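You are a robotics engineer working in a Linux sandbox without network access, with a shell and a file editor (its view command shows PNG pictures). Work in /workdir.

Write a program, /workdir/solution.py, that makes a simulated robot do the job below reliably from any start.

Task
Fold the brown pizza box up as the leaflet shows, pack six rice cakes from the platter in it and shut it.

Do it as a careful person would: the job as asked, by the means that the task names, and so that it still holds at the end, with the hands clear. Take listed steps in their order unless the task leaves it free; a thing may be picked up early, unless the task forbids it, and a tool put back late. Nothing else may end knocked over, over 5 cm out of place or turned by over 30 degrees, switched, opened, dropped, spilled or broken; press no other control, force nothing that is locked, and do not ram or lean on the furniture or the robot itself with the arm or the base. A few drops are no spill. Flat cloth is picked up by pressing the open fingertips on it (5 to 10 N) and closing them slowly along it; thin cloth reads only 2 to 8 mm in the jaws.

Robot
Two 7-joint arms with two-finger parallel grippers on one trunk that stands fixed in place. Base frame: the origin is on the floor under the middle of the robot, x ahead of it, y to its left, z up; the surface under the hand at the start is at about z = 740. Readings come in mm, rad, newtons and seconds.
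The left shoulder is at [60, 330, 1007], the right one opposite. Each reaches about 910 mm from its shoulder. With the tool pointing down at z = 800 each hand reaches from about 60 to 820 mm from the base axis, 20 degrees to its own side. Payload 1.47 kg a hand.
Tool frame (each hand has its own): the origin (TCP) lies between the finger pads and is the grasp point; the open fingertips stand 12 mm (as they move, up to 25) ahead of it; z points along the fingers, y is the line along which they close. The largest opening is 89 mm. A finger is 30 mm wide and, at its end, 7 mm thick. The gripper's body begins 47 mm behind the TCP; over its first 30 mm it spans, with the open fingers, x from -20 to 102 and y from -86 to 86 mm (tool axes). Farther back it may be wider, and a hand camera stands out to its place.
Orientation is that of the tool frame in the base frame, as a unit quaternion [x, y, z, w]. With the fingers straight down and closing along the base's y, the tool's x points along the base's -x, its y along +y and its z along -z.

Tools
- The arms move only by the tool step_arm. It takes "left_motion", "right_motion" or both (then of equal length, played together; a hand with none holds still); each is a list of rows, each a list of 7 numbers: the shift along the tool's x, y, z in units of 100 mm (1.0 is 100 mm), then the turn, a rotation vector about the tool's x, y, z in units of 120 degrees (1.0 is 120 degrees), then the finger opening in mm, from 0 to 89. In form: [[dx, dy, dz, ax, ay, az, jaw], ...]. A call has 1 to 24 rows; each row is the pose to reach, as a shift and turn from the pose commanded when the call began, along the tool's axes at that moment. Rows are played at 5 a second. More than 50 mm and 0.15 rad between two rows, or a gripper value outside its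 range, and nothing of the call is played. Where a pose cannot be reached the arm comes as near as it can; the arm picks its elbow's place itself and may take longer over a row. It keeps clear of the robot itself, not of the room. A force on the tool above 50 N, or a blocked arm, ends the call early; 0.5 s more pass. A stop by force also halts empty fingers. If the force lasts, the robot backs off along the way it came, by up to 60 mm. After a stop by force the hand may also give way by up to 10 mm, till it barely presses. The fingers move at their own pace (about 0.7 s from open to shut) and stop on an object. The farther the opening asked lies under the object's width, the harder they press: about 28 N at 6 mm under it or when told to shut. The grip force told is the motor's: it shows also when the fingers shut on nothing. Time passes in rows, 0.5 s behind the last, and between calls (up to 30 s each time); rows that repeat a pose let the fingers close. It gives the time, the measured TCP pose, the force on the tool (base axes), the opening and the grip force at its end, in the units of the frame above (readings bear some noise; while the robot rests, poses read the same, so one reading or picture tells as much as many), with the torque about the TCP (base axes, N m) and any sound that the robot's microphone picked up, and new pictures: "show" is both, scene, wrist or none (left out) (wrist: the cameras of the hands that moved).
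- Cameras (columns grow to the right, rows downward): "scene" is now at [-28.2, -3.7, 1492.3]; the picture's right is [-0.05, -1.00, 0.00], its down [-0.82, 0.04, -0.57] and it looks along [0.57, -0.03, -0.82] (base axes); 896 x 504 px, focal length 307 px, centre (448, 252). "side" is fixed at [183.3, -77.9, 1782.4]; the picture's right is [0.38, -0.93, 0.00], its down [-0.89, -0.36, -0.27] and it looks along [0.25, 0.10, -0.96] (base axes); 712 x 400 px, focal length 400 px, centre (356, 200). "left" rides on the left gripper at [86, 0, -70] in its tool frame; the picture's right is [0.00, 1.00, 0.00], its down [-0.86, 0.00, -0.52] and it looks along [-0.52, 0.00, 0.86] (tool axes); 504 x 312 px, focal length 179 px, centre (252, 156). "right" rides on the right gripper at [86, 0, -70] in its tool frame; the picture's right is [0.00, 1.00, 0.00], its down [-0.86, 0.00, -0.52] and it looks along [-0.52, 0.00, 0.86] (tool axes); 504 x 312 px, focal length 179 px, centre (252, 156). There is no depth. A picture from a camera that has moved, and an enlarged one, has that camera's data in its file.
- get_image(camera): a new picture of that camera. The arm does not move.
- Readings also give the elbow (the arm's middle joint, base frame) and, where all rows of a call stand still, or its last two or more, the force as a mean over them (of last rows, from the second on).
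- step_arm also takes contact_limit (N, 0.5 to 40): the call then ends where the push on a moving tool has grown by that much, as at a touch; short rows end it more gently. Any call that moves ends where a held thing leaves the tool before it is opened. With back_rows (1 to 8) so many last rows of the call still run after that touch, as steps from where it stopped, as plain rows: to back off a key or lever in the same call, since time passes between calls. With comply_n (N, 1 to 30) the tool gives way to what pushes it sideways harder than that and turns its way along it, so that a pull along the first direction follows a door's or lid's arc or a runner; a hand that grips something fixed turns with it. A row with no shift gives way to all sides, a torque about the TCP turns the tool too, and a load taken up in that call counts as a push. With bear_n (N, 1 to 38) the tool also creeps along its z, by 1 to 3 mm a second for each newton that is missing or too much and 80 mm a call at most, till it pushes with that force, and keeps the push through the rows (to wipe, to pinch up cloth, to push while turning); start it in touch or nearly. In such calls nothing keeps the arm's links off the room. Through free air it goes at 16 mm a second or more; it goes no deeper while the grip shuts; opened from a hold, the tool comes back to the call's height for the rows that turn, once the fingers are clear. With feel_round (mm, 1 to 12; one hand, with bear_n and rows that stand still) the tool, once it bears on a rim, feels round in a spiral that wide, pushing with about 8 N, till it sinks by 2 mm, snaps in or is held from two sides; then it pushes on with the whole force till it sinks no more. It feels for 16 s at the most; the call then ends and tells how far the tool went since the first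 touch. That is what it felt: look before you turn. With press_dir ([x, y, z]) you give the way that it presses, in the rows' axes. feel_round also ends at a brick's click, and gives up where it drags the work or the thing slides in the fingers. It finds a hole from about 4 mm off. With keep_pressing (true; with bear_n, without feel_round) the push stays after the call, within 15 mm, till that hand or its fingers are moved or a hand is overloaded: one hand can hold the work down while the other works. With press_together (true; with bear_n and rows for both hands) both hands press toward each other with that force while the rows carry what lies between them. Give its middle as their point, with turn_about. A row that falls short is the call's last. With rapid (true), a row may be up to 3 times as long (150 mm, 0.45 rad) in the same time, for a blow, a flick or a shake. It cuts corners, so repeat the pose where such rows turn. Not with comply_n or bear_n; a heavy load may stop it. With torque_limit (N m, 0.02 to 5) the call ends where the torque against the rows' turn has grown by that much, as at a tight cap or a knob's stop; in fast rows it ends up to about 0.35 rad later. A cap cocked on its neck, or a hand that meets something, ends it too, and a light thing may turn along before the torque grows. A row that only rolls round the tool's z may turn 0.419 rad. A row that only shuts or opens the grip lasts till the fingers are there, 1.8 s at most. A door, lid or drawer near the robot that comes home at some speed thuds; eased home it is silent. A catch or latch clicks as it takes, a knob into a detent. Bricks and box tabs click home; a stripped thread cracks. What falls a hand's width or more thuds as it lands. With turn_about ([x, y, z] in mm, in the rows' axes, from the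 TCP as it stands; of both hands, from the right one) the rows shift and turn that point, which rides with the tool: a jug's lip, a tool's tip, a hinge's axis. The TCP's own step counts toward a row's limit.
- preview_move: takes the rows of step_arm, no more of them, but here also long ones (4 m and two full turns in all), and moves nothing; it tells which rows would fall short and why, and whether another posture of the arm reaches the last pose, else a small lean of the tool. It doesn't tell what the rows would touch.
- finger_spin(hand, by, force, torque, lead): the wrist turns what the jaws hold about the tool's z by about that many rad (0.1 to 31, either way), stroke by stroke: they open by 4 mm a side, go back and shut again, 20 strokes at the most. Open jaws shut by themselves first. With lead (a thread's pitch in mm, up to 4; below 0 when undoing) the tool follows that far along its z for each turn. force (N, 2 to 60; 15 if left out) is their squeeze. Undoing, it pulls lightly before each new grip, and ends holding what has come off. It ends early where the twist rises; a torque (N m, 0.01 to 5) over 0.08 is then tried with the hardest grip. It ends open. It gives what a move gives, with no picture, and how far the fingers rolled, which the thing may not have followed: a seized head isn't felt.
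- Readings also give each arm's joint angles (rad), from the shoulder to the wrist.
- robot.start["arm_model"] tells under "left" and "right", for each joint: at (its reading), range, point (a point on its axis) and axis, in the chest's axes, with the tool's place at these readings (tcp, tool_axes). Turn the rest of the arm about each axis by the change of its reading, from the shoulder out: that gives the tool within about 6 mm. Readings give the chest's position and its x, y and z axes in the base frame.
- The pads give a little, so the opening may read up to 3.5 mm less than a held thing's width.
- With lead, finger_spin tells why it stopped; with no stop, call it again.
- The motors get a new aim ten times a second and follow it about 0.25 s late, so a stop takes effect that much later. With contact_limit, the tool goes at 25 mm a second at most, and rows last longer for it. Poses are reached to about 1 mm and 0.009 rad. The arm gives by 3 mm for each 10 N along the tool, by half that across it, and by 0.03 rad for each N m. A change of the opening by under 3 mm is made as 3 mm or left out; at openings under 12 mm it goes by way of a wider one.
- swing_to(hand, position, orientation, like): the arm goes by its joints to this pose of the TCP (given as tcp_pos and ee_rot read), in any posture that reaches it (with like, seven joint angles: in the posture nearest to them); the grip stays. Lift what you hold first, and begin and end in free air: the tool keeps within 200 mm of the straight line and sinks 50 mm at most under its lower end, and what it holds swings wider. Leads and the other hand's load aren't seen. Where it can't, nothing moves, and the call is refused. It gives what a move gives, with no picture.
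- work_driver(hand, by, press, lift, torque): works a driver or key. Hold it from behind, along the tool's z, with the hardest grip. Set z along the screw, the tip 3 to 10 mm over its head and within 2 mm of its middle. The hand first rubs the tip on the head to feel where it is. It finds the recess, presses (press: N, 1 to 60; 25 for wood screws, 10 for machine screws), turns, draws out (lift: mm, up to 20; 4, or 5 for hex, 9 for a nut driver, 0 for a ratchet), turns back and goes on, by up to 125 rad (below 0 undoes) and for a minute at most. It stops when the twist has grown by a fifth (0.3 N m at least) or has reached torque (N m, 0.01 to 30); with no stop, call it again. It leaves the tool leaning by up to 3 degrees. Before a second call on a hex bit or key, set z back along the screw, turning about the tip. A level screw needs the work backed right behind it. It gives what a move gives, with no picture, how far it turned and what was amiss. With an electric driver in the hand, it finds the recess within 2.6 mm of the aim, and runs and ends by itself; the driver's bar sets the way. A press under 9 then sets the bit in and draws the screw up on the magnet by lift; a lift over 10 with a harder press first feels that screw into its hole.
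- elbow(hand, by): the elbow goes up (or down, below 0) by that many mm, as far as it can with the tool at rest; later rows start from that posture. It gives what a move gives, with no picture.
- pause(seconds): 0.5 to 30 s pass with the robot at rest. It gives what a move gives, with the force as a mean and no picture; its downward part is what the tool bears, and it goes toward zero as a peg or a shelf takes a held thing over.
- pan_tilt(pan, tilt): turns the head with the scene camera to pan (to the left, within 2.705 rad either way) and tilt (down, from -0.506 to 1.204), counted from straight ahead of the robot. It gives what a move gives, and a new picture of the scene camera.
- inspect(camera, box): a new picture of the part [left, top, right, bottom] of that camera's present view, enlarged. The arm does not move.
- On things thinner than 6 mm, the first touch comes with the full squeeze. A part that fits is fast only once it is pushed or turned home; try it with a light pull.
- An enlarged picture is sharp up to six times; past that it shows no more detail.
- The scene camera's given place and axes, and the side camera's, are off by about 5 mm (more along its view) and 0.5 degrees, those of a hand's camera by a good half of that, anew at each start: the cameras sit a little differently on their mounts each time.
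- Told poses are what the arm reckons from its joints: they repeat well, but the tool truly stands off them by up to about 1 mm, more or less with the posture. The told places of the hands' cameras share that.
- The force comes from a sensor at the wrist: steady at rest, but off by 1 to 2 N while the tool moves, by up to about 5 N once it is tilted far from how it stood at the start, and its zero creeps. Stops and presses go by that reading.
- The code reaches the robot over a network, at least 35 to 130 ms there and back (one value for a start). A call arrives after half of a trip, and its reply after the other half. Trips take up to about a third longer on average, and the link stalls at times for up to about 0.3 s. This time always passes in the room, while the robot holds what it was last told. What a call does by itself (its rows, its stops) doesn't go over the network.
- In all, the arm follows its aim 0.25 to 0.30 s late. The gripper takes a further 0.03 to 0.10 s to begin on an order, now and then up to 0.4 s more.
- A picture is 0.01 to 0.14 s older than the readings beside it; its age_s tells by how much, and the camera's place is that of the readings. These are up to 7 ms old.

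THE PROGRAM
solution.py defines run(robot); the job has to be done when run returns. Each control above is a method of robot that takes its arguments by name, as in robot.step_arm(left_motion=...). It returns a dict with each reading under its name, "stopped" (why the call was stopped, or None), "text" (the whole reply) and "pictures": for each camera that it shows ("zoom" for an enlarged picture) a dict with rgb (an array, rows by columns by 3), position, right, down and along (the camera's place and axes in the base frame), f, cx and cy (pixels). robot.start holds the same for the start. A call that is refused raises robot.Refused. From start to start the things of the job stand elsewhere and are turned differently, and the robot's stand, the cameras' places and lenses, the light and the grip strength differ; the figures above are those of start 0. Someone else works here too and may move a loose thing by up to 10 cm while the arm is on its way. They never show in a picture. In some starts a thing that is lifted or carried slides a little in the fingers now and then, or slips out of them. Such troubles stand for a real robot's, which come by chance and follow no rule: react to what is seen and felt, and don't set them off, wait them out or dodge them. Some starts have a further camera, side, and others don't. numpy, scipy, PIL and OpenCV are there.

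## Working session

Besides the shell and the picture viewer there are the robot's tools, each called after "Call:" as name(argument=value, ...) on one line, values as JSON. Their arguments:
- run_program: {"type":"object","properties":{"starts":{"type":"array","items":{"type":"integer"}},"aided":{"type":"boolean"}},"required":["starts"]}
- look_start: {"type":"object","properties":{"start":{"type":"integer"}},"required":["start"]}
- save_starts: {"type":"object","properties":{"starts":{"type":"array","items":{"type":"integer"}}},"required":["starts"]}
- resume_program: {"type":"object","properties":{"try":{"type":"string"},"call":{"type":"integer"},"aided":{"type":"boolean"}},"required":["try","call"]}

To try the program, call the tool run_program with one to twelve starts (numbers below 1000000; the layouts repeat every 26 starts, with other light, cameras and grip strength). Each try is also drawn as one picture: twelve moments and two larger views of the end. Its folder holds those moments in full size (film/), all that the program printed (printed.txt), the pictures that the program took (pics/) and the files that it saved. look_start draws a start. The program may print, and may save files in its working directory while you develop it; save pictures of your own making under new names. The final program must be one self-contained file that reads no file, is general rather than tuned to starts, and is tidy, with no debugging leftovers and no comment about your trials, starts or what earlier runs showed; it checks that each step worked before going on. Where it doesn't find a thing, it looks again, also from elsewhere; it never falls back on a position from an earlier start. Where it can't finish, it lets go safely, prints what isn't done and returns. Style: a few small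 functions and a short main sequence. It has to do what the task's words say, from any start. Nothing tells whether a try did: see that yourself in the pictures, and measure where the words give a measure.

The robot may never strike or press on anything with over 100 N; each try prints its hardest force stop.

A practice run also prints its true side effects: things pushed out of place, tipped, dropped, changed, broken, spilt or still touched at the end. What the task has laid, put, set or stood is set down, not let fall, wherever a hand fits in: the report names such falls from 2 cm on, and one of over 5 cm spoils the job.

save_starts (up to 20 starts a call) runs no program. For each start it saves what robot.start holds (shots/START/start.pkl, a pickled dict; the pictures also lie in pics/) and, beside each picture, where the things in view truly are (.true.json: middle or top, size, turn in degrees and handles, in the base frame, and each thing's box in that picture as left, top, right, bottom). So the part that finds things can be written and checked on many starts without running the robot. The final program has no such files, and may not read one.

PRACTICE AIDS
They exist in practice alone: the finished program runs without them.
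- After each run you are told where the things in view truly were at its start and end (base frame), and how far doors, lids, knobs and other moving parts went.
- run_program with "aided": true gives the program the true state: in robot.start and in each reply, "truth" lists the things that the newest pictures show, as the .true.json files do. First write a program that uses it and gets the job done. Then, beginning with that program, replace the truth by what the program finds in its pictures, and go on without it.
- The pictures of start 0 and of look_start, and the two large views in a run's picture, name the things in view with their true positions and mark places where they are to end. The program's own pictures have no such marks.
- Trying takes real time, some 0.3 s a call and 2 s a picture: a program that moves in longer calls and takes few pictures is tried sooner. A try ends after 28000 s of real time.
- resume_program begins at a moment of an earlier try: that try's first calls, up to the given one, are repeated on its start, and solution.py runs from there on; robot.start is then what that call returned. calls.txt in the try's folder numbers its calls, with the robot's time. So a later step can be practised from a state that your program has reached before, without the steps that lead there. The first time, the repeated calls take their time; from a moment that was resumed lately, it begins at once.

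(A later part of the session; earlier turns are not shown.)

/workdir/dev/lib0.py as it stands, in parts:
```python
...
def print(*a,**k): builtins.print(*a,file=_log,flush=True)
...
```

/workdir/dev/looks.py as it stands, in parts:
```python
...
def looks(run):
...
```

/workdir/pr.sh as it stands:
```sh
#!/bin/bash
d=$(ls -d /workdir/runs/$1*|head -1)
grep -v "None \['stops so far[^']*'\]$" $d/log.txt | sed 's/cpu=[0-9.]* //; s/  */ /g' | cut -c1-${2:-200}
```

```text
truly, at the start (base frame, mm): brown pizza box middle [600.0, 116.0, 741.0], turned 0.0 degrees; rice cake middle [600.0, -168.0, 758.0], turned -94.0 degrees; brown pizza box inside top [600.0, 118.0, 743.0], turned 0.0 degrees; rice cake middle [675.0, -168.0, 758.0], turned -89.0 degrees; rice cake middle [525.0, -168.0, 758.0], turned -87.0 degrees; rice cake middle [600.0, -242.0, 758.0], turned -94.0 degrees; rice cake middle [675.0, -242.0, 758.0], turned -89.0 degrees; rice cake middle [525.0, -242.0, 758.0], turned -87.0 degrees; brown pizza box left side middle [488.0, 116.0, 741.0], turned to 0.0 degrees (shut 90.0, open 0.0); brown pizza box left back ear middle [489.0, 233.0, 741.0], turned to 0.0 degrees (shut 90.0, open 0.0); brown pizza box left front ear middle [488.0, -1.0, 741.0], turned to -0.0 degrees (shut 90.0, open 0.0); brown pizza box back wall middle [600.0, 233.0, 741.0], turned to -0.0 degrees (shut 90.0, open 0.0); brown pizza box left lid wing middle [498.0, 348.0, 741.0], turned to 0.0 degrees (shut 90.0, open 0.0); brown pizza box front wall middle [600.0, 0.0, 741.0], turned to -0.0 degrees (shut 90.0, open 0.0); brown pizza box wall top middle [600.0, -29.0, 741.0], turned to -0.0 degrees (shut 90.0, open 0.0); brown pizza box lid middle [600.0, 345.0, 741.0], turned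 to 0.0 degrees (shut 90.0, open 0.0)
truly, at the end (base frame, mm): brown pizza box middle [500.0, -7.0, 741.0], turned 0.0 degrees; rice cake middle [448.0, 32.0, 757.0], turned -89.0 degrees; brown pizza box inside top [500.0, -5.0, 743.0], turned 0.0 degrees; rice cake middle [449.0, -38.0, 757.0], turned -90.0 degrees; rice cake middle [498.0, 32.0, 757.0], turned -90.0 degrees; rice cake middle [498.0, -36.0, 757.0], turned -90.0 degrees; rice cake middle [546.0, 33.0, 757.0], turned -90.0 degrees; rice cake middle [547.0, -37.0, 757.0], turned -89.0 degrees; brown pizza box wall top middle [500.0, -95.0, 792.0], turned to 83.9 degrees (shut 90.0, open 0.0); brown pizza box lid flap middle [500.0, -87.0, 771.0], turned to 85.9 degrees (shut 90.0, open 0.0); brown pizza box front wall middle [500.0, -98.0, 767.0], turned to 89.5 degrees (shut 90.0, open 0.0); brown pizza box inner wall middle [500.0, -92.0, 768.0], turned to 96.5 degrees (shut 90.0, open 0.0); brown pizza box right front ear middle [558.0, -95.0, 767.0], turned to 89.6 degrees (shut 90.0, open 0.0); brown pizza box left front ear middle [443.0, -95.0, 767.0], turned to 89.6 degrees (shut 90.0, open 0.0); brown pizza box lid middle [500.0, 0.0, 792.0], turned to 92.4 degrees (shut 90.0, open 0.0); brown pizza box right lid wing middle [581.0, -3.0, 772.0], turned to 93.4 degrees (shut 90.0, open 0.0)
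truly, parts that move: brown pizza box left side turns from 90 (shut) to 0 (open) degrees: 0 at the start, 0 to 146.1 on the way, 88.9 at the end; brown pizza box left back ear turns from 90 (shut) to 0 (open) degrees: 0 at the start, -27.5 to 172 on the way, 89.9 at the end; brown pizza box left front ear turns from 90 (shut) to 0 (open) degrees: -0 at the start, -27.6 to 170.9 on the way, 89.6 at the end; brown pizza box back wall turns from 90 (shut) to 0 (open) degrees: -0 at the start, -0.1 to 90.5 on the way, 87.5 at the end; brown pizza box left lid wing turns from 90 (shut) to 0 (open) degrees: 0 at the start, 0 to 169.6 on the way, 92.9 at the end; brown pizza box front wall turns from 90 (shut) to 0 (open) degrees: -0 at the start, -0 to 90.7 on the way, 89.5 at the end; brown pizza box wall top turns from 90 (shut) to 0 (open) degrees: -0 at the start, -0 to 98.1 on the way, 83.9 at the end; brown pizza box lid turns from 90 (shut) to 0 (open) degrees: 0 at the start, -1.7 to 92.4 on the way, 92.4 at the end

start 448: the program ran to its end; ended at 685 s after 400 calls; force stops 0; side effects: none; picture: runs/039_start448/film.png
truly, at the start (base frame, mm): brown pizza box middle [600.0, 116.0, 741.0], turned 0.0 degrees; rice cake middle [675.0, -242.0, 758.0], turned -89.0 degrees; brown pizza box inside top [600.0, 118.0, 743.0], turned 0.0 degrees; rice cake middle [600.0, -168.0, 758.0], turned -94.0 degrees; rice cake middle [675.0, -168.0, 758.0], turned -89.0 degrees; rice cake middle [525.0, -168.0, 758.0], turned -87.0 degrees; rice cake middle [525.0, -242.0, 758.0], turned -87.0 degrees; rice cake middle [600.0, -242.0, 758.0], turned -94.0 degrees; brown pizza box left side middle [488.0, 116.0, 741.0], turned to 0.0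 degrees (shut 90.0, open 0.0); platter middle [600.0, -205.0, 746.0], turned -90.0 degrees; brown pizza box left back ear middle [489.0, 233.0, 741.0], turned to 0.0 degrees (shut 90.0, open 0.0); brown pizza box left front ear middle [488.0, -1.0, 741.0], turned to -0.0 degrees (shut 90.0, open 0.0); brown pizza box back wall middle [600.0, 233.0, 741.0], turned to -0.0 degrees (shut 90.0, open 0.0); brown pizza box front wall middle [600.0, 0.0, 741.0], turned to -0.0 degrees (shut 90.0, open 0.0); brown pizza box inner wall middle [600.0, -57.0, 741.0], turned to 0.0 degrees (shut 90.0, open 0.0); brown pizza box wall top middle [600.0, -29.0, 741.0], turned to -0.0 degrees (shut 90.0, open 0.0)
truly, at the end (base frame, mm): brown pizza box middle [501.0, -3.0, 741.0], turned 0.0 degrees; rice cake middle [451.0, 36.0, 757.0], turned -89.0 degrees; brown pizza box inside top [501.0, -1.0, 743.0], turned 0.0 degrees; rice cake middle [450.0, -33.0, 757.0], turned -90.0 degrees; rice cake middle [499.0, 37.0, 757.0], turned -89.0 degrees; rice cake middle [499.0, -33.0, 757.0], turned -90.0 degrees; rice cake middle [548.0, 37.0, 757.0], turned -90.0 degrees; rice cake middle [548.0, -32.0, 757.0], turned -89.0 degrees; brown pizza box wall top middle [502.0, -91.0, 792.0], turned to 86.1 degrees (shut 90.0, open 0.0); brown pizza box lid flap middle [501.0, -84.0, 771.0], turned to 86.8 degrees (shut 90.0, open 0.0); brown pizza box front wall middle [502.0, -94.0, 767.0], turned to 89.5 degrees (shut 90.0, open 0.0); brown pizza box inner wall middle [501.0, -88.0, 767.0], turned to 94.4 degrees (shut 90.0, open 0.0); brown pizza box right front ear middle [559.0, -91.0, 767.0], turned to 89.6 degrees (shut 90.0, open 0.0); brown pizza box left front ear middle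 [444.0, -91.0, 767.0], turned to 89.6 degrees (shut 90.0, open 0.0); brown pizza box lid middle [501.0, 4.0, 792.0], turned to 91.7 degrees (shut 90.0, open 0.0); brown pizza box right lid wing middle [582.0, 1.0, 772.0], turned to 93.4 degrees (shut 90.0, open 0.0)
truly, parts that move: brown pizza box left side turns from 90 (shut) to 0 (open) degrees: 0 at the start, 0 to 146 on the way, 88.9 at the end; brown pizza box left back ear turns from 90 (shut) to 0 (open) degrees: 0 at the start, -27.4 to 170.8 on the way, 89.3 at the end; brown pizza box left front ear turns from 90 (shut) to 0 (open) degrees: -0 at the start, -27.4 to 169.9 on the way, 89.6 at the end; brown pizza box back wall turns from 90 (shut) to 0 (open) degrees: -0 at the start, -0 to 90.5 on the way, 88.3 at the end; brown pizza box front wall turns from 90 (shut) to 0 (open) degrees: -0 at the start, -0 to 90.7 on the way, 89.5 at the end; brown pizza box inner wall turns from 90 (shut) to 0 (open) degrees: 0 at the start, 0 to 107.8 on the way, 94.4 at the end; brown pizza box wall top turns from 90 (shut) to 0 (open) degrees: -0 at the start, -0 to 98 on the way, 86.1 at the end; brown pizza box lid turns from 90 (shut) to 0 (open) degrees: 0 at the start, -1.8 to 91.7 on the way, 91.7 at the end

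start 450: the program ran to its end; ended at 638 s after 395 calls; force stops 0; side effects: none; picture: runs/039_start450/film.png
truly, at the start (base frame, mm): brown pizza box middle [600.0, 116.0, 741.0], turned 0.0 degrees; rice cake middle [525.0, -168.0, 758.0], turned -87.0 degrees; brown pizza box inside top [600.0, 118.0, 743.0], turned 0.0 degrees; rice cake middle [600.0, -242.0, 758.0], turned -94.0 degrees; rice cake middle [525.0, -242.0, 758.0], turned -87.0 degrees; rice cake middle [675.0, -242.0, 758.0], turned -89.0 degrees; rice cake middle [675.0, -168.0, 758.0], turned -89.0 degrees; rice cake middle [600.0, -168.0, 758.0], turned -94.0 degrees; brown pizza box left side middle [488.0, 116.0, 741.0], turned to 0.0 degrees (shut 90.0, open 0.0); brown pizza box left back ear middle [489.0, 233.0, 741.0], turned to 0.0 degrees (shut 90.0, open 0.0); brown pizza box left front ear middle [488.0, -1.0, 741.0], turned to -0.0 degrees (shut 90.0, open 0.0); brown pizza box back wall middle [600.0, 233.0, 741.0], turned to -0.0 degrees (shut 90.0, open 0.0); brown pizza box front wall middle [600.0, 0.0, 741.0], turned to -0.0 degrees (shut 90.0, open 0.0); brown pizza box wall top middle [600.0, -29.0, 741.0], turned to -0.0 degrees (shut 90.0, open 0.0); brown pizza box left lid wing middle [498.0, 348.0, 741.0], turned to 0.0 degrees (shut 90.0, open 0.0); brown pizza box inner wall middle [600.0, -57.0, 741.0], turned to 0.0 degrees (shut 90.0, open 0.0)
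truly, at the end (base frame, mm): brown pizza box middle [501.0, -1.0, 741.0], turned 0.0 degrees; rice cake middle [451.0, 40.0, 757.0], turned -90.0 degrees; brown pizza box inside top [501.0, 1.0, 743.0], turned 0.0 degrees; rice cake middle [450.0, -31.0, 757.0], turned -89.0 degrees; rice cake middle [499.0, 40.0, 757.0], turned -89.0 degrees; rice cake middle [500.0, -30.0, 757.0], turned -89.0 degrees; rice cake middle [549.0, 40.0, 757.0], turned -89.0 degrees; rice cake middle [549.0, -30.0, 757.0], turned -89.0 degrees; brown pizza box wall top middle [502.0, -89.0, 792.0], turned to 84.3 degrees (shut 90.0, open 0.0); brown pizza box lid flap middle [502.0, -81.0, 771.0], turned to 85.9 degrees (shut 90.0, open 0.0); brown pizza box front wall middle [502.0, -93.0, 767.0], turned to 89.5 degrees (shut 90.0, open 0.0); brown pizza box inner wall middle [502.0, -86.0, 768.0], turned to 96.2 degrees (shut 90.0, open 0.0); brown pizza box right front ear middle [559.0, -89.0, 767.0], turned to 89.6 degrees (shut 90.0, open 0.0); brown pizza box left front ear middle [444.0, -90.0, 767.0], turned to 89.6 degrees (shut 90.0, open 0.0); brown pizza box lid middle [501.0, 6.0, 792.0], turned to 92.4 degrees (shut 90.0, open 0.0); brown pizza box right lid wing middle [582.0, 4.0, 772.0], turned to 92.9 degrees (shut 90.0, open 0.0)
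truly, parts that move: brown pizza box left side turns from 90 (shut) to 0 (open) degrees: 0 at the start, 0 to 145 on the way, 88.9 at the end; brown pizza box left back ear turns from 90 (shut) to 0 (open) degrees: 0 at the start, -24.6 to 171.1 on the way, 88.9 at the end; brown pizza box left front ear turns from 90 (shut) to 0 (open) degrees: -0 at the start, -24.6 to 171.3 on the way, 89.6 at the end; brown pizza box back wall turns from 90 (shut) to 0 (open) degrees: -0 at the start, -0 to 90.5 on the way, 87.5 at the end; brown pizza box front wall turns from 90 (shut) to 0 (open) degrees: -0 at the start, -0 to 90.7 on the way, 89.5 at the end; brown pizza box wall top turns from 90 (shut) to 0 (open) degrees: -0 at the start, -0 to 98 on the way, 84.3 at the end; brown pizza box left lid wing turns from 90 (shut) to 0 (open) degrees: 0 at the start, 0 to 170.1 on the way, 92.9 at the end; brown pizza box inner wall turns from 90 (shut) to 0 (open) degrees: 0 at the start, 0 to 110.5 on the way, 96.2 at the end

start 452: the program ran to its end; ended at 678 s after 396 calls; force stops 0; side effects: none; picture: runs/039_start452/film.png
truly, at the start (base frame, mm): brown pizza box middle [600.0, 116.0, 741.0], turned 0.0 degrees; rice cake middle [600.0, -168.0, 758.0], turned -94.0 degrees; brown pizza box inside top [600.0, 118.0, 743.0], turned 0.0 degrees; rice cake middle [525.0, -168.0, 758.0], turned -87.0 degrees; rice cake middle [675.0, -242.0, 758.0], turned -89.0 degrees; rice cake middle [525.0, -242.0, 758.0], turned -87.0 degrees; rice cake middle [600.0, -242.0, 758.0], turned -94.0 degrees; rice cake middle [675.0, -168.0, 758.0], turned -89.0 degrees; brown pizza box left side middle [488.0, 116.0, 741.0], turned to 0.0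 degrees (shut 90.0, open 0.0); brown pizza box left front ear middle [488.0, -1.0, 741.0], turned to -0.0 degrees (shut 90.0, open 0.0); platter middle [600.0, -205.0, 746.0], turned -90.0 degrees; brown pizza box left back ear middle [489.0, 233.0, 741.0], turned to 0.0 degrees (shut 90.0, open 0.0); brown pizza box front wall middle [600.0, 0.0, 741.0], turned to -0.0 degrees (shut 90.0, open 0.0); brown pizza box wall top middle [600.0, -29.0, 741.0], turned to -0.0 degrees (shut 90.0, open 0.0); brown pizza box inner wall middle [600.0, -57.0, 741.0], turned to 0.0 degrees (shut 90.0, open 0.0); brown pizza box back wall middle [600.0, 233.0, 741.0], turned to -0.0 degrees (shut 90.0, open 0.0)
truly, at the end (base frame, mm): brown pizza box middle [503.0, -9.0, 741.0], turned 0.0 degrees; rice cake middle [453.0, 29.0, 757.0], turned -90.0 degrees; rice cake middle [453.0, -42.0, 757.0], turned -89.0 degrees; rice cake middle [501.0, 28.0, 757.0], turned -89.0 degrees; rice cake middle [502.0, -41.0, 757.0], turned -90.0 degrees; rice cake middle [551.0, 29.0, 757.0], turned -90.0 degrees; rice cake middle [550.0, -41.0, 757.0], turned -89.0 degrees; brown pizza box wall top middle [503.0, -98.0, 792.0], turned to 85.2 degrees (shut 90.0, open 0.0); brown pizza box lid flap middle [503.0, -90.0, 771.0], turned to 85.9 degrees (shut 90.0, open 0.0); brown pizza box front wall middle [503.0, -101.0, 767.0], turned to 89.5 degrees (shut 90.0, open 0.0); brown pizza box inner wall middle [503.0, -95.0, 767.0], turned to 95.2 degrees (shut 90.0, open 0.0); brown pizza box right front ear middle [561.0, -98.0, 767.0], turned to 89.6 degrees (shut 90.0, open 0.0); brown pizza box lid middle [503.0, -2.0, 792.0], turned to 92.4 degrees (shut 90.0, open 0.0); brown pizza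 box right lid wing middle [584.0, -5.0, 772.0], turned to 93.2 degrees (shut 90.0, open 0.0); platter middle [600.0, -205.0, 746.0], turned -90.0 degrees; brown pizza box right side middle [590.0, -9.0, 767.0], turned to 89.2 degrees (shut 90.0, open 0.0)
truly, parts that move: brown pizza box left side turns from 90 (shut) to 0 (open) degrees: 0 at the start, 0 to 145.8 on the way, 88.9 at the end; brown pizza box left front ear turns from 90 (shut) to 0 (open) degrees: -0 at the start, -26.9 to 170.7 on the way, 89.6 at the end; brown pizza box left back ear turns from 90 (shut) to 0 (open) degrees: 0 at the start, -26.9 to 171.1 on the way, 89.5 at the end; brown pizza box front wall turns from 90 (shut) to 0 (open) degrees: -0 at the start, -0 to 90.6 on the way, 89.5 at the end; brown pizza box wall top turns from 90 (shut) to 0 (open) degrees: -0 at the start, -0 to 98.1 on the way, 85.2 at the end; brown pizza box inner wall turns from 90 (shut) to 0 (open) degrees: 0 at the start, 0 to 107.1 on the way, 95.2 at the end; brown pizza box back wall turns from 90 (shut) to 0 (open) degrees: -0 at the start, -0.1 to 90.5 on the way, 87.5 at the end; brown pizza box lid turns from 90 (shut) to 0 (open) degrees: 0 at the start, -2.2 to 92.4 on the way, 92.4 at the end

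start 454: the program ran to its end; ended at 668 s after 397 calls; force stops 0; side effects: none; picture: runs/039_start454/film.png
truly, at the start (base frame, mm): brown pizza box middle [650.0, 116.0, 741.0], turned 0.0 degrees; rice cake middle [575.0, -168.0, 758.0], turned -87.0 degrees; brown pizza box inside top [650.0, 118.0, 743.0], turned 0.0 degrees; rice cake middle [575.0, -242.0, 758.0], turned -87.0 degrees; rice cake middle [650.0, -242.0, 758.0], turned -94.0 degrees; rice cake middle [725.0, -168.0, 758.0], turned -89.0 degrees; rice cake middle [725.0, -242.0, 758.0], turned -89.0 degrees; rice cake middle [650.0, -168.0, 758.0], turned -94.0 degrees; brown pizza box left side middle [538.0, 116.0, 741.0], turned to 0.0 degrees (shut 90.0, open 0.0); brown pizza box left front ear middle [538.0, -1.0, 741.0], turned to -0.0 degrees (shut 90.0, open 0.0); brown pizza box left back ear middle [539.0, 233.0, 741.0], turned to 0.0 degrees (shut 90.0, open 0.0); platter middle [650.0, -205.0, 746.0], turned -90.0 degrees; brown pizza box front wall middle [650.0, 0.0, 741.0], turned to -0.0 degrees (shut 90.0, open 0.0); brown pizza box wall top middle [650.0, -29.0, 741.0], turned to -0.0 degrees (shut 90.0, open 0.0); brown pizza box inner wall middle [650.0, -57.0, 741.0], turned to 0.0 degrees (shut 90.0, open 0.0)
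truly, at the end (base frame, mm): brown pizza box middle [549.0, -5.0, 741.0], turned 0.0 degrees; rice cake middle [499.0, 35.0, 757.0], turned -90.0 degrees; brown pizza box inside top [549.0, -3.0, 743.0], turned 0.0 degrees; rice cake middle [500.0, -35.0, 757.0], turned -90.0 degrees; rice cake middle [549.0, 35.0, 757.0], turned -90.0 degrees; rice cake middle [549.0, -34.0, 757.0], turned -90.0 degrees; rice cake middle [596.0, 35.0, 757.0], turned -90.0 degrees; rice cake middle [596.0, -34.0, 757.0], turned -90.0 degrees; brown pizza box wall top middle [549.0, -93.0, 792.0], turned to 86.2 degrees (shut 90.0, open 0.0); brown pizza box lid flap middle [549.0, -86.0, 771.0], turned to 85.8 degrees (shut 90.0, open 0.0); brown pizza box front wall middle [549.0, -97.0, 767.0], turned to 89.5 degrees (shut 90.0, open 0.0); brown pizza box inner wall middle [549.0, -90.0, 767.0], turned to 94.3 degrees (shut 90.0, open 0.0); brown pizza box right front ear middle [607.0, -93.0, 767.0], turned to 89.6 degrees (shut 90.0, open 0.0); brown pizza box left front ear middle [492.0, -93.0, 767.0], turned to 89.6 degrees (shut 90.0, open 0.0); brown pizza box lid middle [549.0, 2.0, 792.0], turned to 92.5 degrees (shut 90.0, open 0.0); brown pizza box right lid wing middle [630.0, -1.0, 772.0], turned to 91.8 degrees (shut 90.0, open 0.0)
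truly, parts that move: brown pizza box left side turns from 90 (shut) to 0 (open) degrees: 0 at the start, 0 to 146.5 on the way, 88.8 at the end; brown pizza box left front ear turns from 90 (shut) to 0 (open) degrees: -0 at the start, -27.9 to 170.5 on the way, 89.6 at the end; brown pizza box left back ear turns from 90 (shut) to 0 (open) degrees: 0 at the start, -27.9 to 172 on the way, 91 at the end; brown pizza box front wall turns from 90 (shut) to 0 (open) degrees: -0 at the start, -0 to 90.7 on the way, 89.5 at the end; brown pizza box wall top turns from 90 (shut) to 0 (open) degrees: -0 at the start, -0 to 98.2 on the way, 86.2 at the end; brown pizza box inner wall turns from 90 (shut) to 0 (open) degrees: 0 at the start, 0 to 109 on the way, 94.3 at the end; brown pizza box lid turns from 90 (shut) to 0 (open) degrees: 0 at the start, -1.8 to 92.5 on the way, 92.5 at the end; brown pizza box left lid wing turns from 90 (shut) to 0 (open) degrees: 0 at the start, 0 to 168.4 on the way, 92.2 at the end

start 457: the program ran to its end; ended at 664 s after 399 calls; force stops 0; side effects: none; picture: runs/039_start457/film.png
truly, at the start (base frame, mm): brown pizza box middle [600.0, 116.0, 741.0], turned 0.0 degrees; rice cake middle [525.0, -242.0, 758.0], turned -87.0 degrees; brown pizza box inside top [600.0, 118.0, 743.0], turned 0.0 degrees; rice cake middle [675.0, -168.0, 758.0], turned -89.0 degrees; rice cake middle [675.0, -242.0, 758.0], turned -89.0 degrees; rice cake middle [600.0, -242.0, 758.0], turned -94.0 degrees; rice cake middle [525.0, -168.0, 758.0], turned -87.0 degrees; rice cake middle [600.0, -168.0, 758.0], turned -94.0 degrees; brown pizza box left side middle [488.0, 116.0, 741.0], turned to 0.0 degrees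 (shut 90.0, open 0.0); brown pizza box left back ear middle [489.0, 233.0, 741.0], turned to 0.0 degrees (shut 90.0, open 0.0); brown pizza box left front ear middle [488.0, -1.0, 741.0], turned to -0.0 degrees (shut 90.0, open 0.0); brown pizza box back wall middle [600.0, 233.0, 741.0], turned to -0.0 degrees (shut 90.0, open 0.0); brown pizza box front wall middle [600.0, 0.0, 741.0], turned to -0.0 degrees (shut 90.0, open 0.0); brown pizza box left lid wing middle [498.0, 348.0, 741.0], turned to 0.0 degrees (shut 90.0, open 0.0); brown pizza box wall top middle [600.0, -29.0, 741.0], turned to -0.0 degrees (shut 90.0, open 0.0); brown pizza box inner wall middle [600.0, -57.0, 741.0], turned to 0.0 degrees (shut 90.0, open 0.0)
truly, at the end (base frame, mm): brown pizza box middle [502.0, -5.0, 741.0], turned 0.0 degrees; rice cake middle [452.0, 33.0, 757.0], turned -90.0 degrees; brown pizza box inside top [502.0, -4.0, 743.0], turned 0.0 degrees; rice cake middle [452.0, -37.0, 757.0], turned -89.0 degrees; rice cake middle [501.0, 33.0, 757.0], turned -90.0 degrees; rice cake middle [502.0, -37.0, 757.0], turned -90.0 degrees; rice cake middle [549.0, 34.0, 757.0], turned -90.0 degrees; rice cake middle [548.0, -36.0, 757.0], turned -90.0 degrees; brown pizza box wall top middle [502.0, -94.0, 792.0], turned to 85.8 degrees (shut 90.0, open 0.0); brown pizza box lid flap middle [502.0, -86.0, 771.0], turned to 85.9 degrees (shut 90.0, open 0.0); brown pizza box front wall middle [502.0, -97.0, 767.0], turned to 89.5 degrees (shut 90.0, open 0.0); brown pizza box inner wall middle [502.0, -91.0, 767.0], turned to 94.7 degrees (shut 90.0, open 0.0); brown pizza box right front ear middle [560.0, -94.0, 767.0], turned to 89.6 degrees (shut 90.0, open 0.0); brown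 pizza box left front ear middle [445.0, -94.0, 767.0], turned to 89.6 degrees (shut 90.0, open 0.0); brown pizza box lid middle [502.0, 2.0, 792.0], turned to 92.4 degrees (shut 90.0, open 0.0); brown pizza box right lid wing middle [583.0, -2.0, 772.0], turned to 92.6 degrees (shut 90.0, open 0.0)
truly, parts that move: brown pizza box left side turns from 90 (shut) to 0 (open) degrees: 0 at the start, 0 to 146.4 on the way, 88.9 at the end; brown pizza box left back ear turns from 90 (shut) to 0 (open) degrees: 0 at the start, -27.9 to 172 on the way, 90.2 at the end; brown pizza box left front ear turns from 90 (shut) to 0 (open) degrees: -0 at the start, -27.9 to 169.6 on the way, 89.6 at the end; brown pizza box back wall turns from 90 (shut) to 0 (open) degrees: -0 at the start, -0.1 to 90.5 on the way, 87.5 at the end; brown pizza box front wall turns from 90 (shut) to 0 (open) degrees: -0 at the start, -0 to 90.7 on the way, 89.5 at the end; brown pizza box left lid wing turns from 90 (shut) to 0 (open) degrees: 0 at the start, 0 to 170.9 on the way, 93.4 at the end; brown pizza box wall top turns from 90 (shut) to 0 (open) degrees: -0 at the start, -0 to 97.9 on the way, 85.8 at the end; brown pizza box inner wall turns from 90 (shut) to 0 (open) degrees: 0 at the start, 0 to 106.9 on the way, 94.7 at the end
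```

```bash
cd /workdir; grep -lE "FAILED|LET GO|REFUSED" runs/039*/log.txt; grep -hE "FAILED|LET GO|REFUSED" runs/039*/log.txt | cut -c1-260; python - <<'E'
import json,glob,numpy as np,collections
R=collections.defaultdict(list)
for d in sorted(glob.glob('runs/039*')):
    S=[json.loads(l) for l in open(d+'/states.jsonl')]; cnt=collections.Counter()
    for l in map(json.loads,open(d+'/looks.jsonl')):
        if l['angles'] or len(l['shots'])<3: continue
        i=max(s['i'] for s in S if s['n']<l['n']); T,F,P=l['truth'],l['found'],l['prior']
        if 'x' not in T: continue
        def dist(A,B): return max(np.hypot(A['x']-B['x']-v*np.radians(A['yaw']-B['yaw']),A['y']-B['y']) for v in(-100,100))
        R[i].append((dist(F,T),dist(F,P),max(l['shares']),d[-3:],l['n']))
for i,v in sorted(R.items()):
    a=np.array([x[:3] for x in v]); w=max(v); p=max(v,key=lambda x:x[1]); s=min(v,key=lambda x:x[2])
    print(i,len(v),'err mean %.1f max %.1f'%(a[:,0].mean(),w[0]),w[3:],'| change p90 %.1f max %.1f'%(np.percentile(a[:,1],90),p[1]),p[3:],'| least best share %.2f'%s[2],s[3:])
E
for f in /tmp/lm/*.txt; do echo "# $f"; grep -E ">>>|FAILED|GAVE|^END [0-9.]* x|rror" $f | cut -c1-150; done
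```

```text
runs/039_start445/log.txt
  LET GO  step     look(rig, box, **angles)     ~~~~^^^^^^^^^^^^^^^^^^^^   File "solution.py", line 1230, in <lambda>     old = globals()[name]; globals()[name] = lambda *a, **k: f(old, *a, **k)                                                              ~^^^
1 36 err mean 1.2 max 2.2 ('440', 13) | change p90 3.9 max 4.8 ('448', 23) | least best share 0.76 ('448', 27)
2 12 err mean 1.6 max 2.6 ('445', 42) | change p90 0.9 max 0.9 ('445', 42) | least best share 0.71 ('444', 43)
3 12 err mean 1.5 max 2.8 ('447', 61) | change p90 3.8 max 3.9 ('418', 62) | least best share 0.84 ('457', 62)
4 9 err mean 1.2 max 2.2 ('440', 90) | change p90 2.0 max 3.3 ('442', 79) | least best share 0.86 ('437', 79)
6 12 err mean 1.3 max 2.3 ('447', 90) | change p90 3.6 max 4.6 ('448', 93) | least best share 0.73 ('444', 91)
8 36 err mean 1.5 max 2.7 ('447', 111) | change p90 2.8 max 3.6 ('450', 110) | least best share 0.73 ('448', 125)
9 9 err mean 1.6 max 3.1 ('440', 166) | change p90 2.7 max 2.7 ('437', 159) | least best share 0.88 ('442', 160)
12 36 err mean 1.6 max 2.4 ('444', 174) | change p90 1.7 max 2.1 ('444', 170) | least best share 0.83 ('442', 214)
17 217 err mean 1.6 max 3.4 ('450', 245) | change p90 1.9 max 2.9 ('454', 243) | least best share 0.74 ('444', 255)
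18 12 err mean 1.4 max 2.3 ('440', 419) | change p90 2.4 max 2.5 ('454', 373) | least best share 0.94 ('445', 376)
# /tmp/lm/12_13_2_70_60_-8.txt
END 296.7 x=341 y=-3 yaw=2.2 Nwall=88 Fwall=88 NFE=89 FFE=89 NBE=92 FBE=92 FW=89 WT=88 IW=91 BW=32 lid=8 Fwing=39 maxF 22.7
# /tmp/lm/17_18_4_60_60_10.txt
   >>> SHIFTED 60 60 10 2
   >>> seen as moved
END 484.4 x=458 y=55 yaw=10.3 Nwall=88 Fwall=88 NFE=89 FFE=89 NBE=89 FBE=89 FW=89 WT=88 IW=92 BW=88 lid=91 Nwing=93 Fwing=93 flap=88 maxF 23.6
# /tmp/lm/17_18_5_-15_85_-7.txt
   >>> SHIFTED -15 85 -7 2
   >>> seen as moved
END 486.8 x=383 y=80 yaw=-6.7 Nwall=88 Fwall=88 NFE=89 FFE=89 NBE=89 FBE=89 FW=89 WT=88 IW=92 BW=88 lid=91 Nwing=93 Fwing=93 flap=88 maxF 23.6
# /tmp/lm/18_18_1_40_80_10.txt
   >>> SHIFTED 40 80 10 7
   >>> seen as moved
  FAILED CHECK shut the lid
END 491.9 x=438 y=75 yaw=10.3 Nwall=88 Fwall=88 NFE=89 FFE=89 NBE=89 FBE=89 FW=89 WT=88 IW=92 BW=88 lid=91 Nwing=93 Fwing=93 flap=88 maxF 15.3
# /tmp/lm/1_2_1_50_70_12.txt
   >>> SHIFTED 50 70 12 1
   >>> seen as moved
  FAILED CHECK start the far side wall
END 72.6 x=356 y=185 yaw=0.5 Nwall=80 Fwall=19 maxF 31.2
# /tmp/lm/1_2_2_80_40_-10.txt
   >>> SHIFTED 80 40 -10 1
   >>> seen as moved
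  FAILED CHECK start the far side wall
END 80.7 x=355 y=158 yaw=-0.1 Nwall=80 Fwall=19 maxF 36.6
# /tmp/lm/2_3_1_80_-20_10.txt
   >>> SHIFTED 80 -20 10 1
   >>> seen as moved
  FAILED CHECK fold the near side wall
END 106.3 x=344 y=102 yaw=0.7 Nwall=80 Fwall=81 maxF 32.8
# /tmp/lm/8_8_2_70_50_8.txt
   >>> SHIFTED 70 50 8 1
   >>> seen as moved
  FAILED CHECK raise the front wall
END 199.7 x=351 y=168 yaw=3.8 Nwall=80 Fwall=81 NFE=92 FFE=91 NBE=92 FBE=92 FW=43 maxF 25.4
```

```bash
cd /workdir; ./pr.sh 039_start445 | grep -B6 -A5 "LET GO"; ls -d /workdir/tries/* 2>/dev/null | tail -5; ls /workdir
```

```text
 look #66 t=108.0 x=459 y=116 yaw=1.3 sh [0.82 0.56] | err [-1.4 1.2 0.3] | true 
 look #74 t=129.6 x=458 y=116 yaw=1.7 Fwall=86 FFE=-13 FBE=-12 sh [0.79 0.56] | err [-1.8 0. -0.3] | true Fwall=86 FFE=-13
== 4 fold the far back ear #74 t=129.6
 look #79 t=144.1 x=458 y=116 yaw=1.6 FBE=88 sh [0.87 0.22] | err [-1.9 0.3 -0.4] | true FBE=89
== 5 fold the near back ear #79 t=144.1
 look #84 t=156.4 x=458 y=116 yaw=1.6 NBE=-13 sh [0.38 0.19] SEARCHED | err [-1.9 1.3 -0.4] | true NBE=90
 LET GO step look(rig, box, **angles) ~~~~^^^^^^^^^^^^^^^^^^^^ File "solution.py", line 1230, in <lambda> old = globals()[name]; globals()[name] = lambda *a, **k: f(old, *a, **k) ~^^^^^^^^^^^^^^ File 
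 look #91 t=178.6 x=457 y=110 yaw=1.9 NBE=90 sh [0.88 0.92 0.72] | err [-0.8 -0. -0.1] | true NBE=90
== 6 fold the far front ear #91 t=178.6
 look #95 t=185.1 x=457 y=110 yaw=1.9 sh [0.79 0.74 0.56] SEARCHED | err [-1. -0.2 -0.1] | true 
 bear left [-2.7 -0.6 24.2]
 look #100 t=192.7 x=457 y=110 yaw=1.9 sh [0.76 0.46] | err [-1. -0.1 -0.1] | true 
dev
my
pics
pr.sh
runs
sheet.py
shots
solution.py
start0
```

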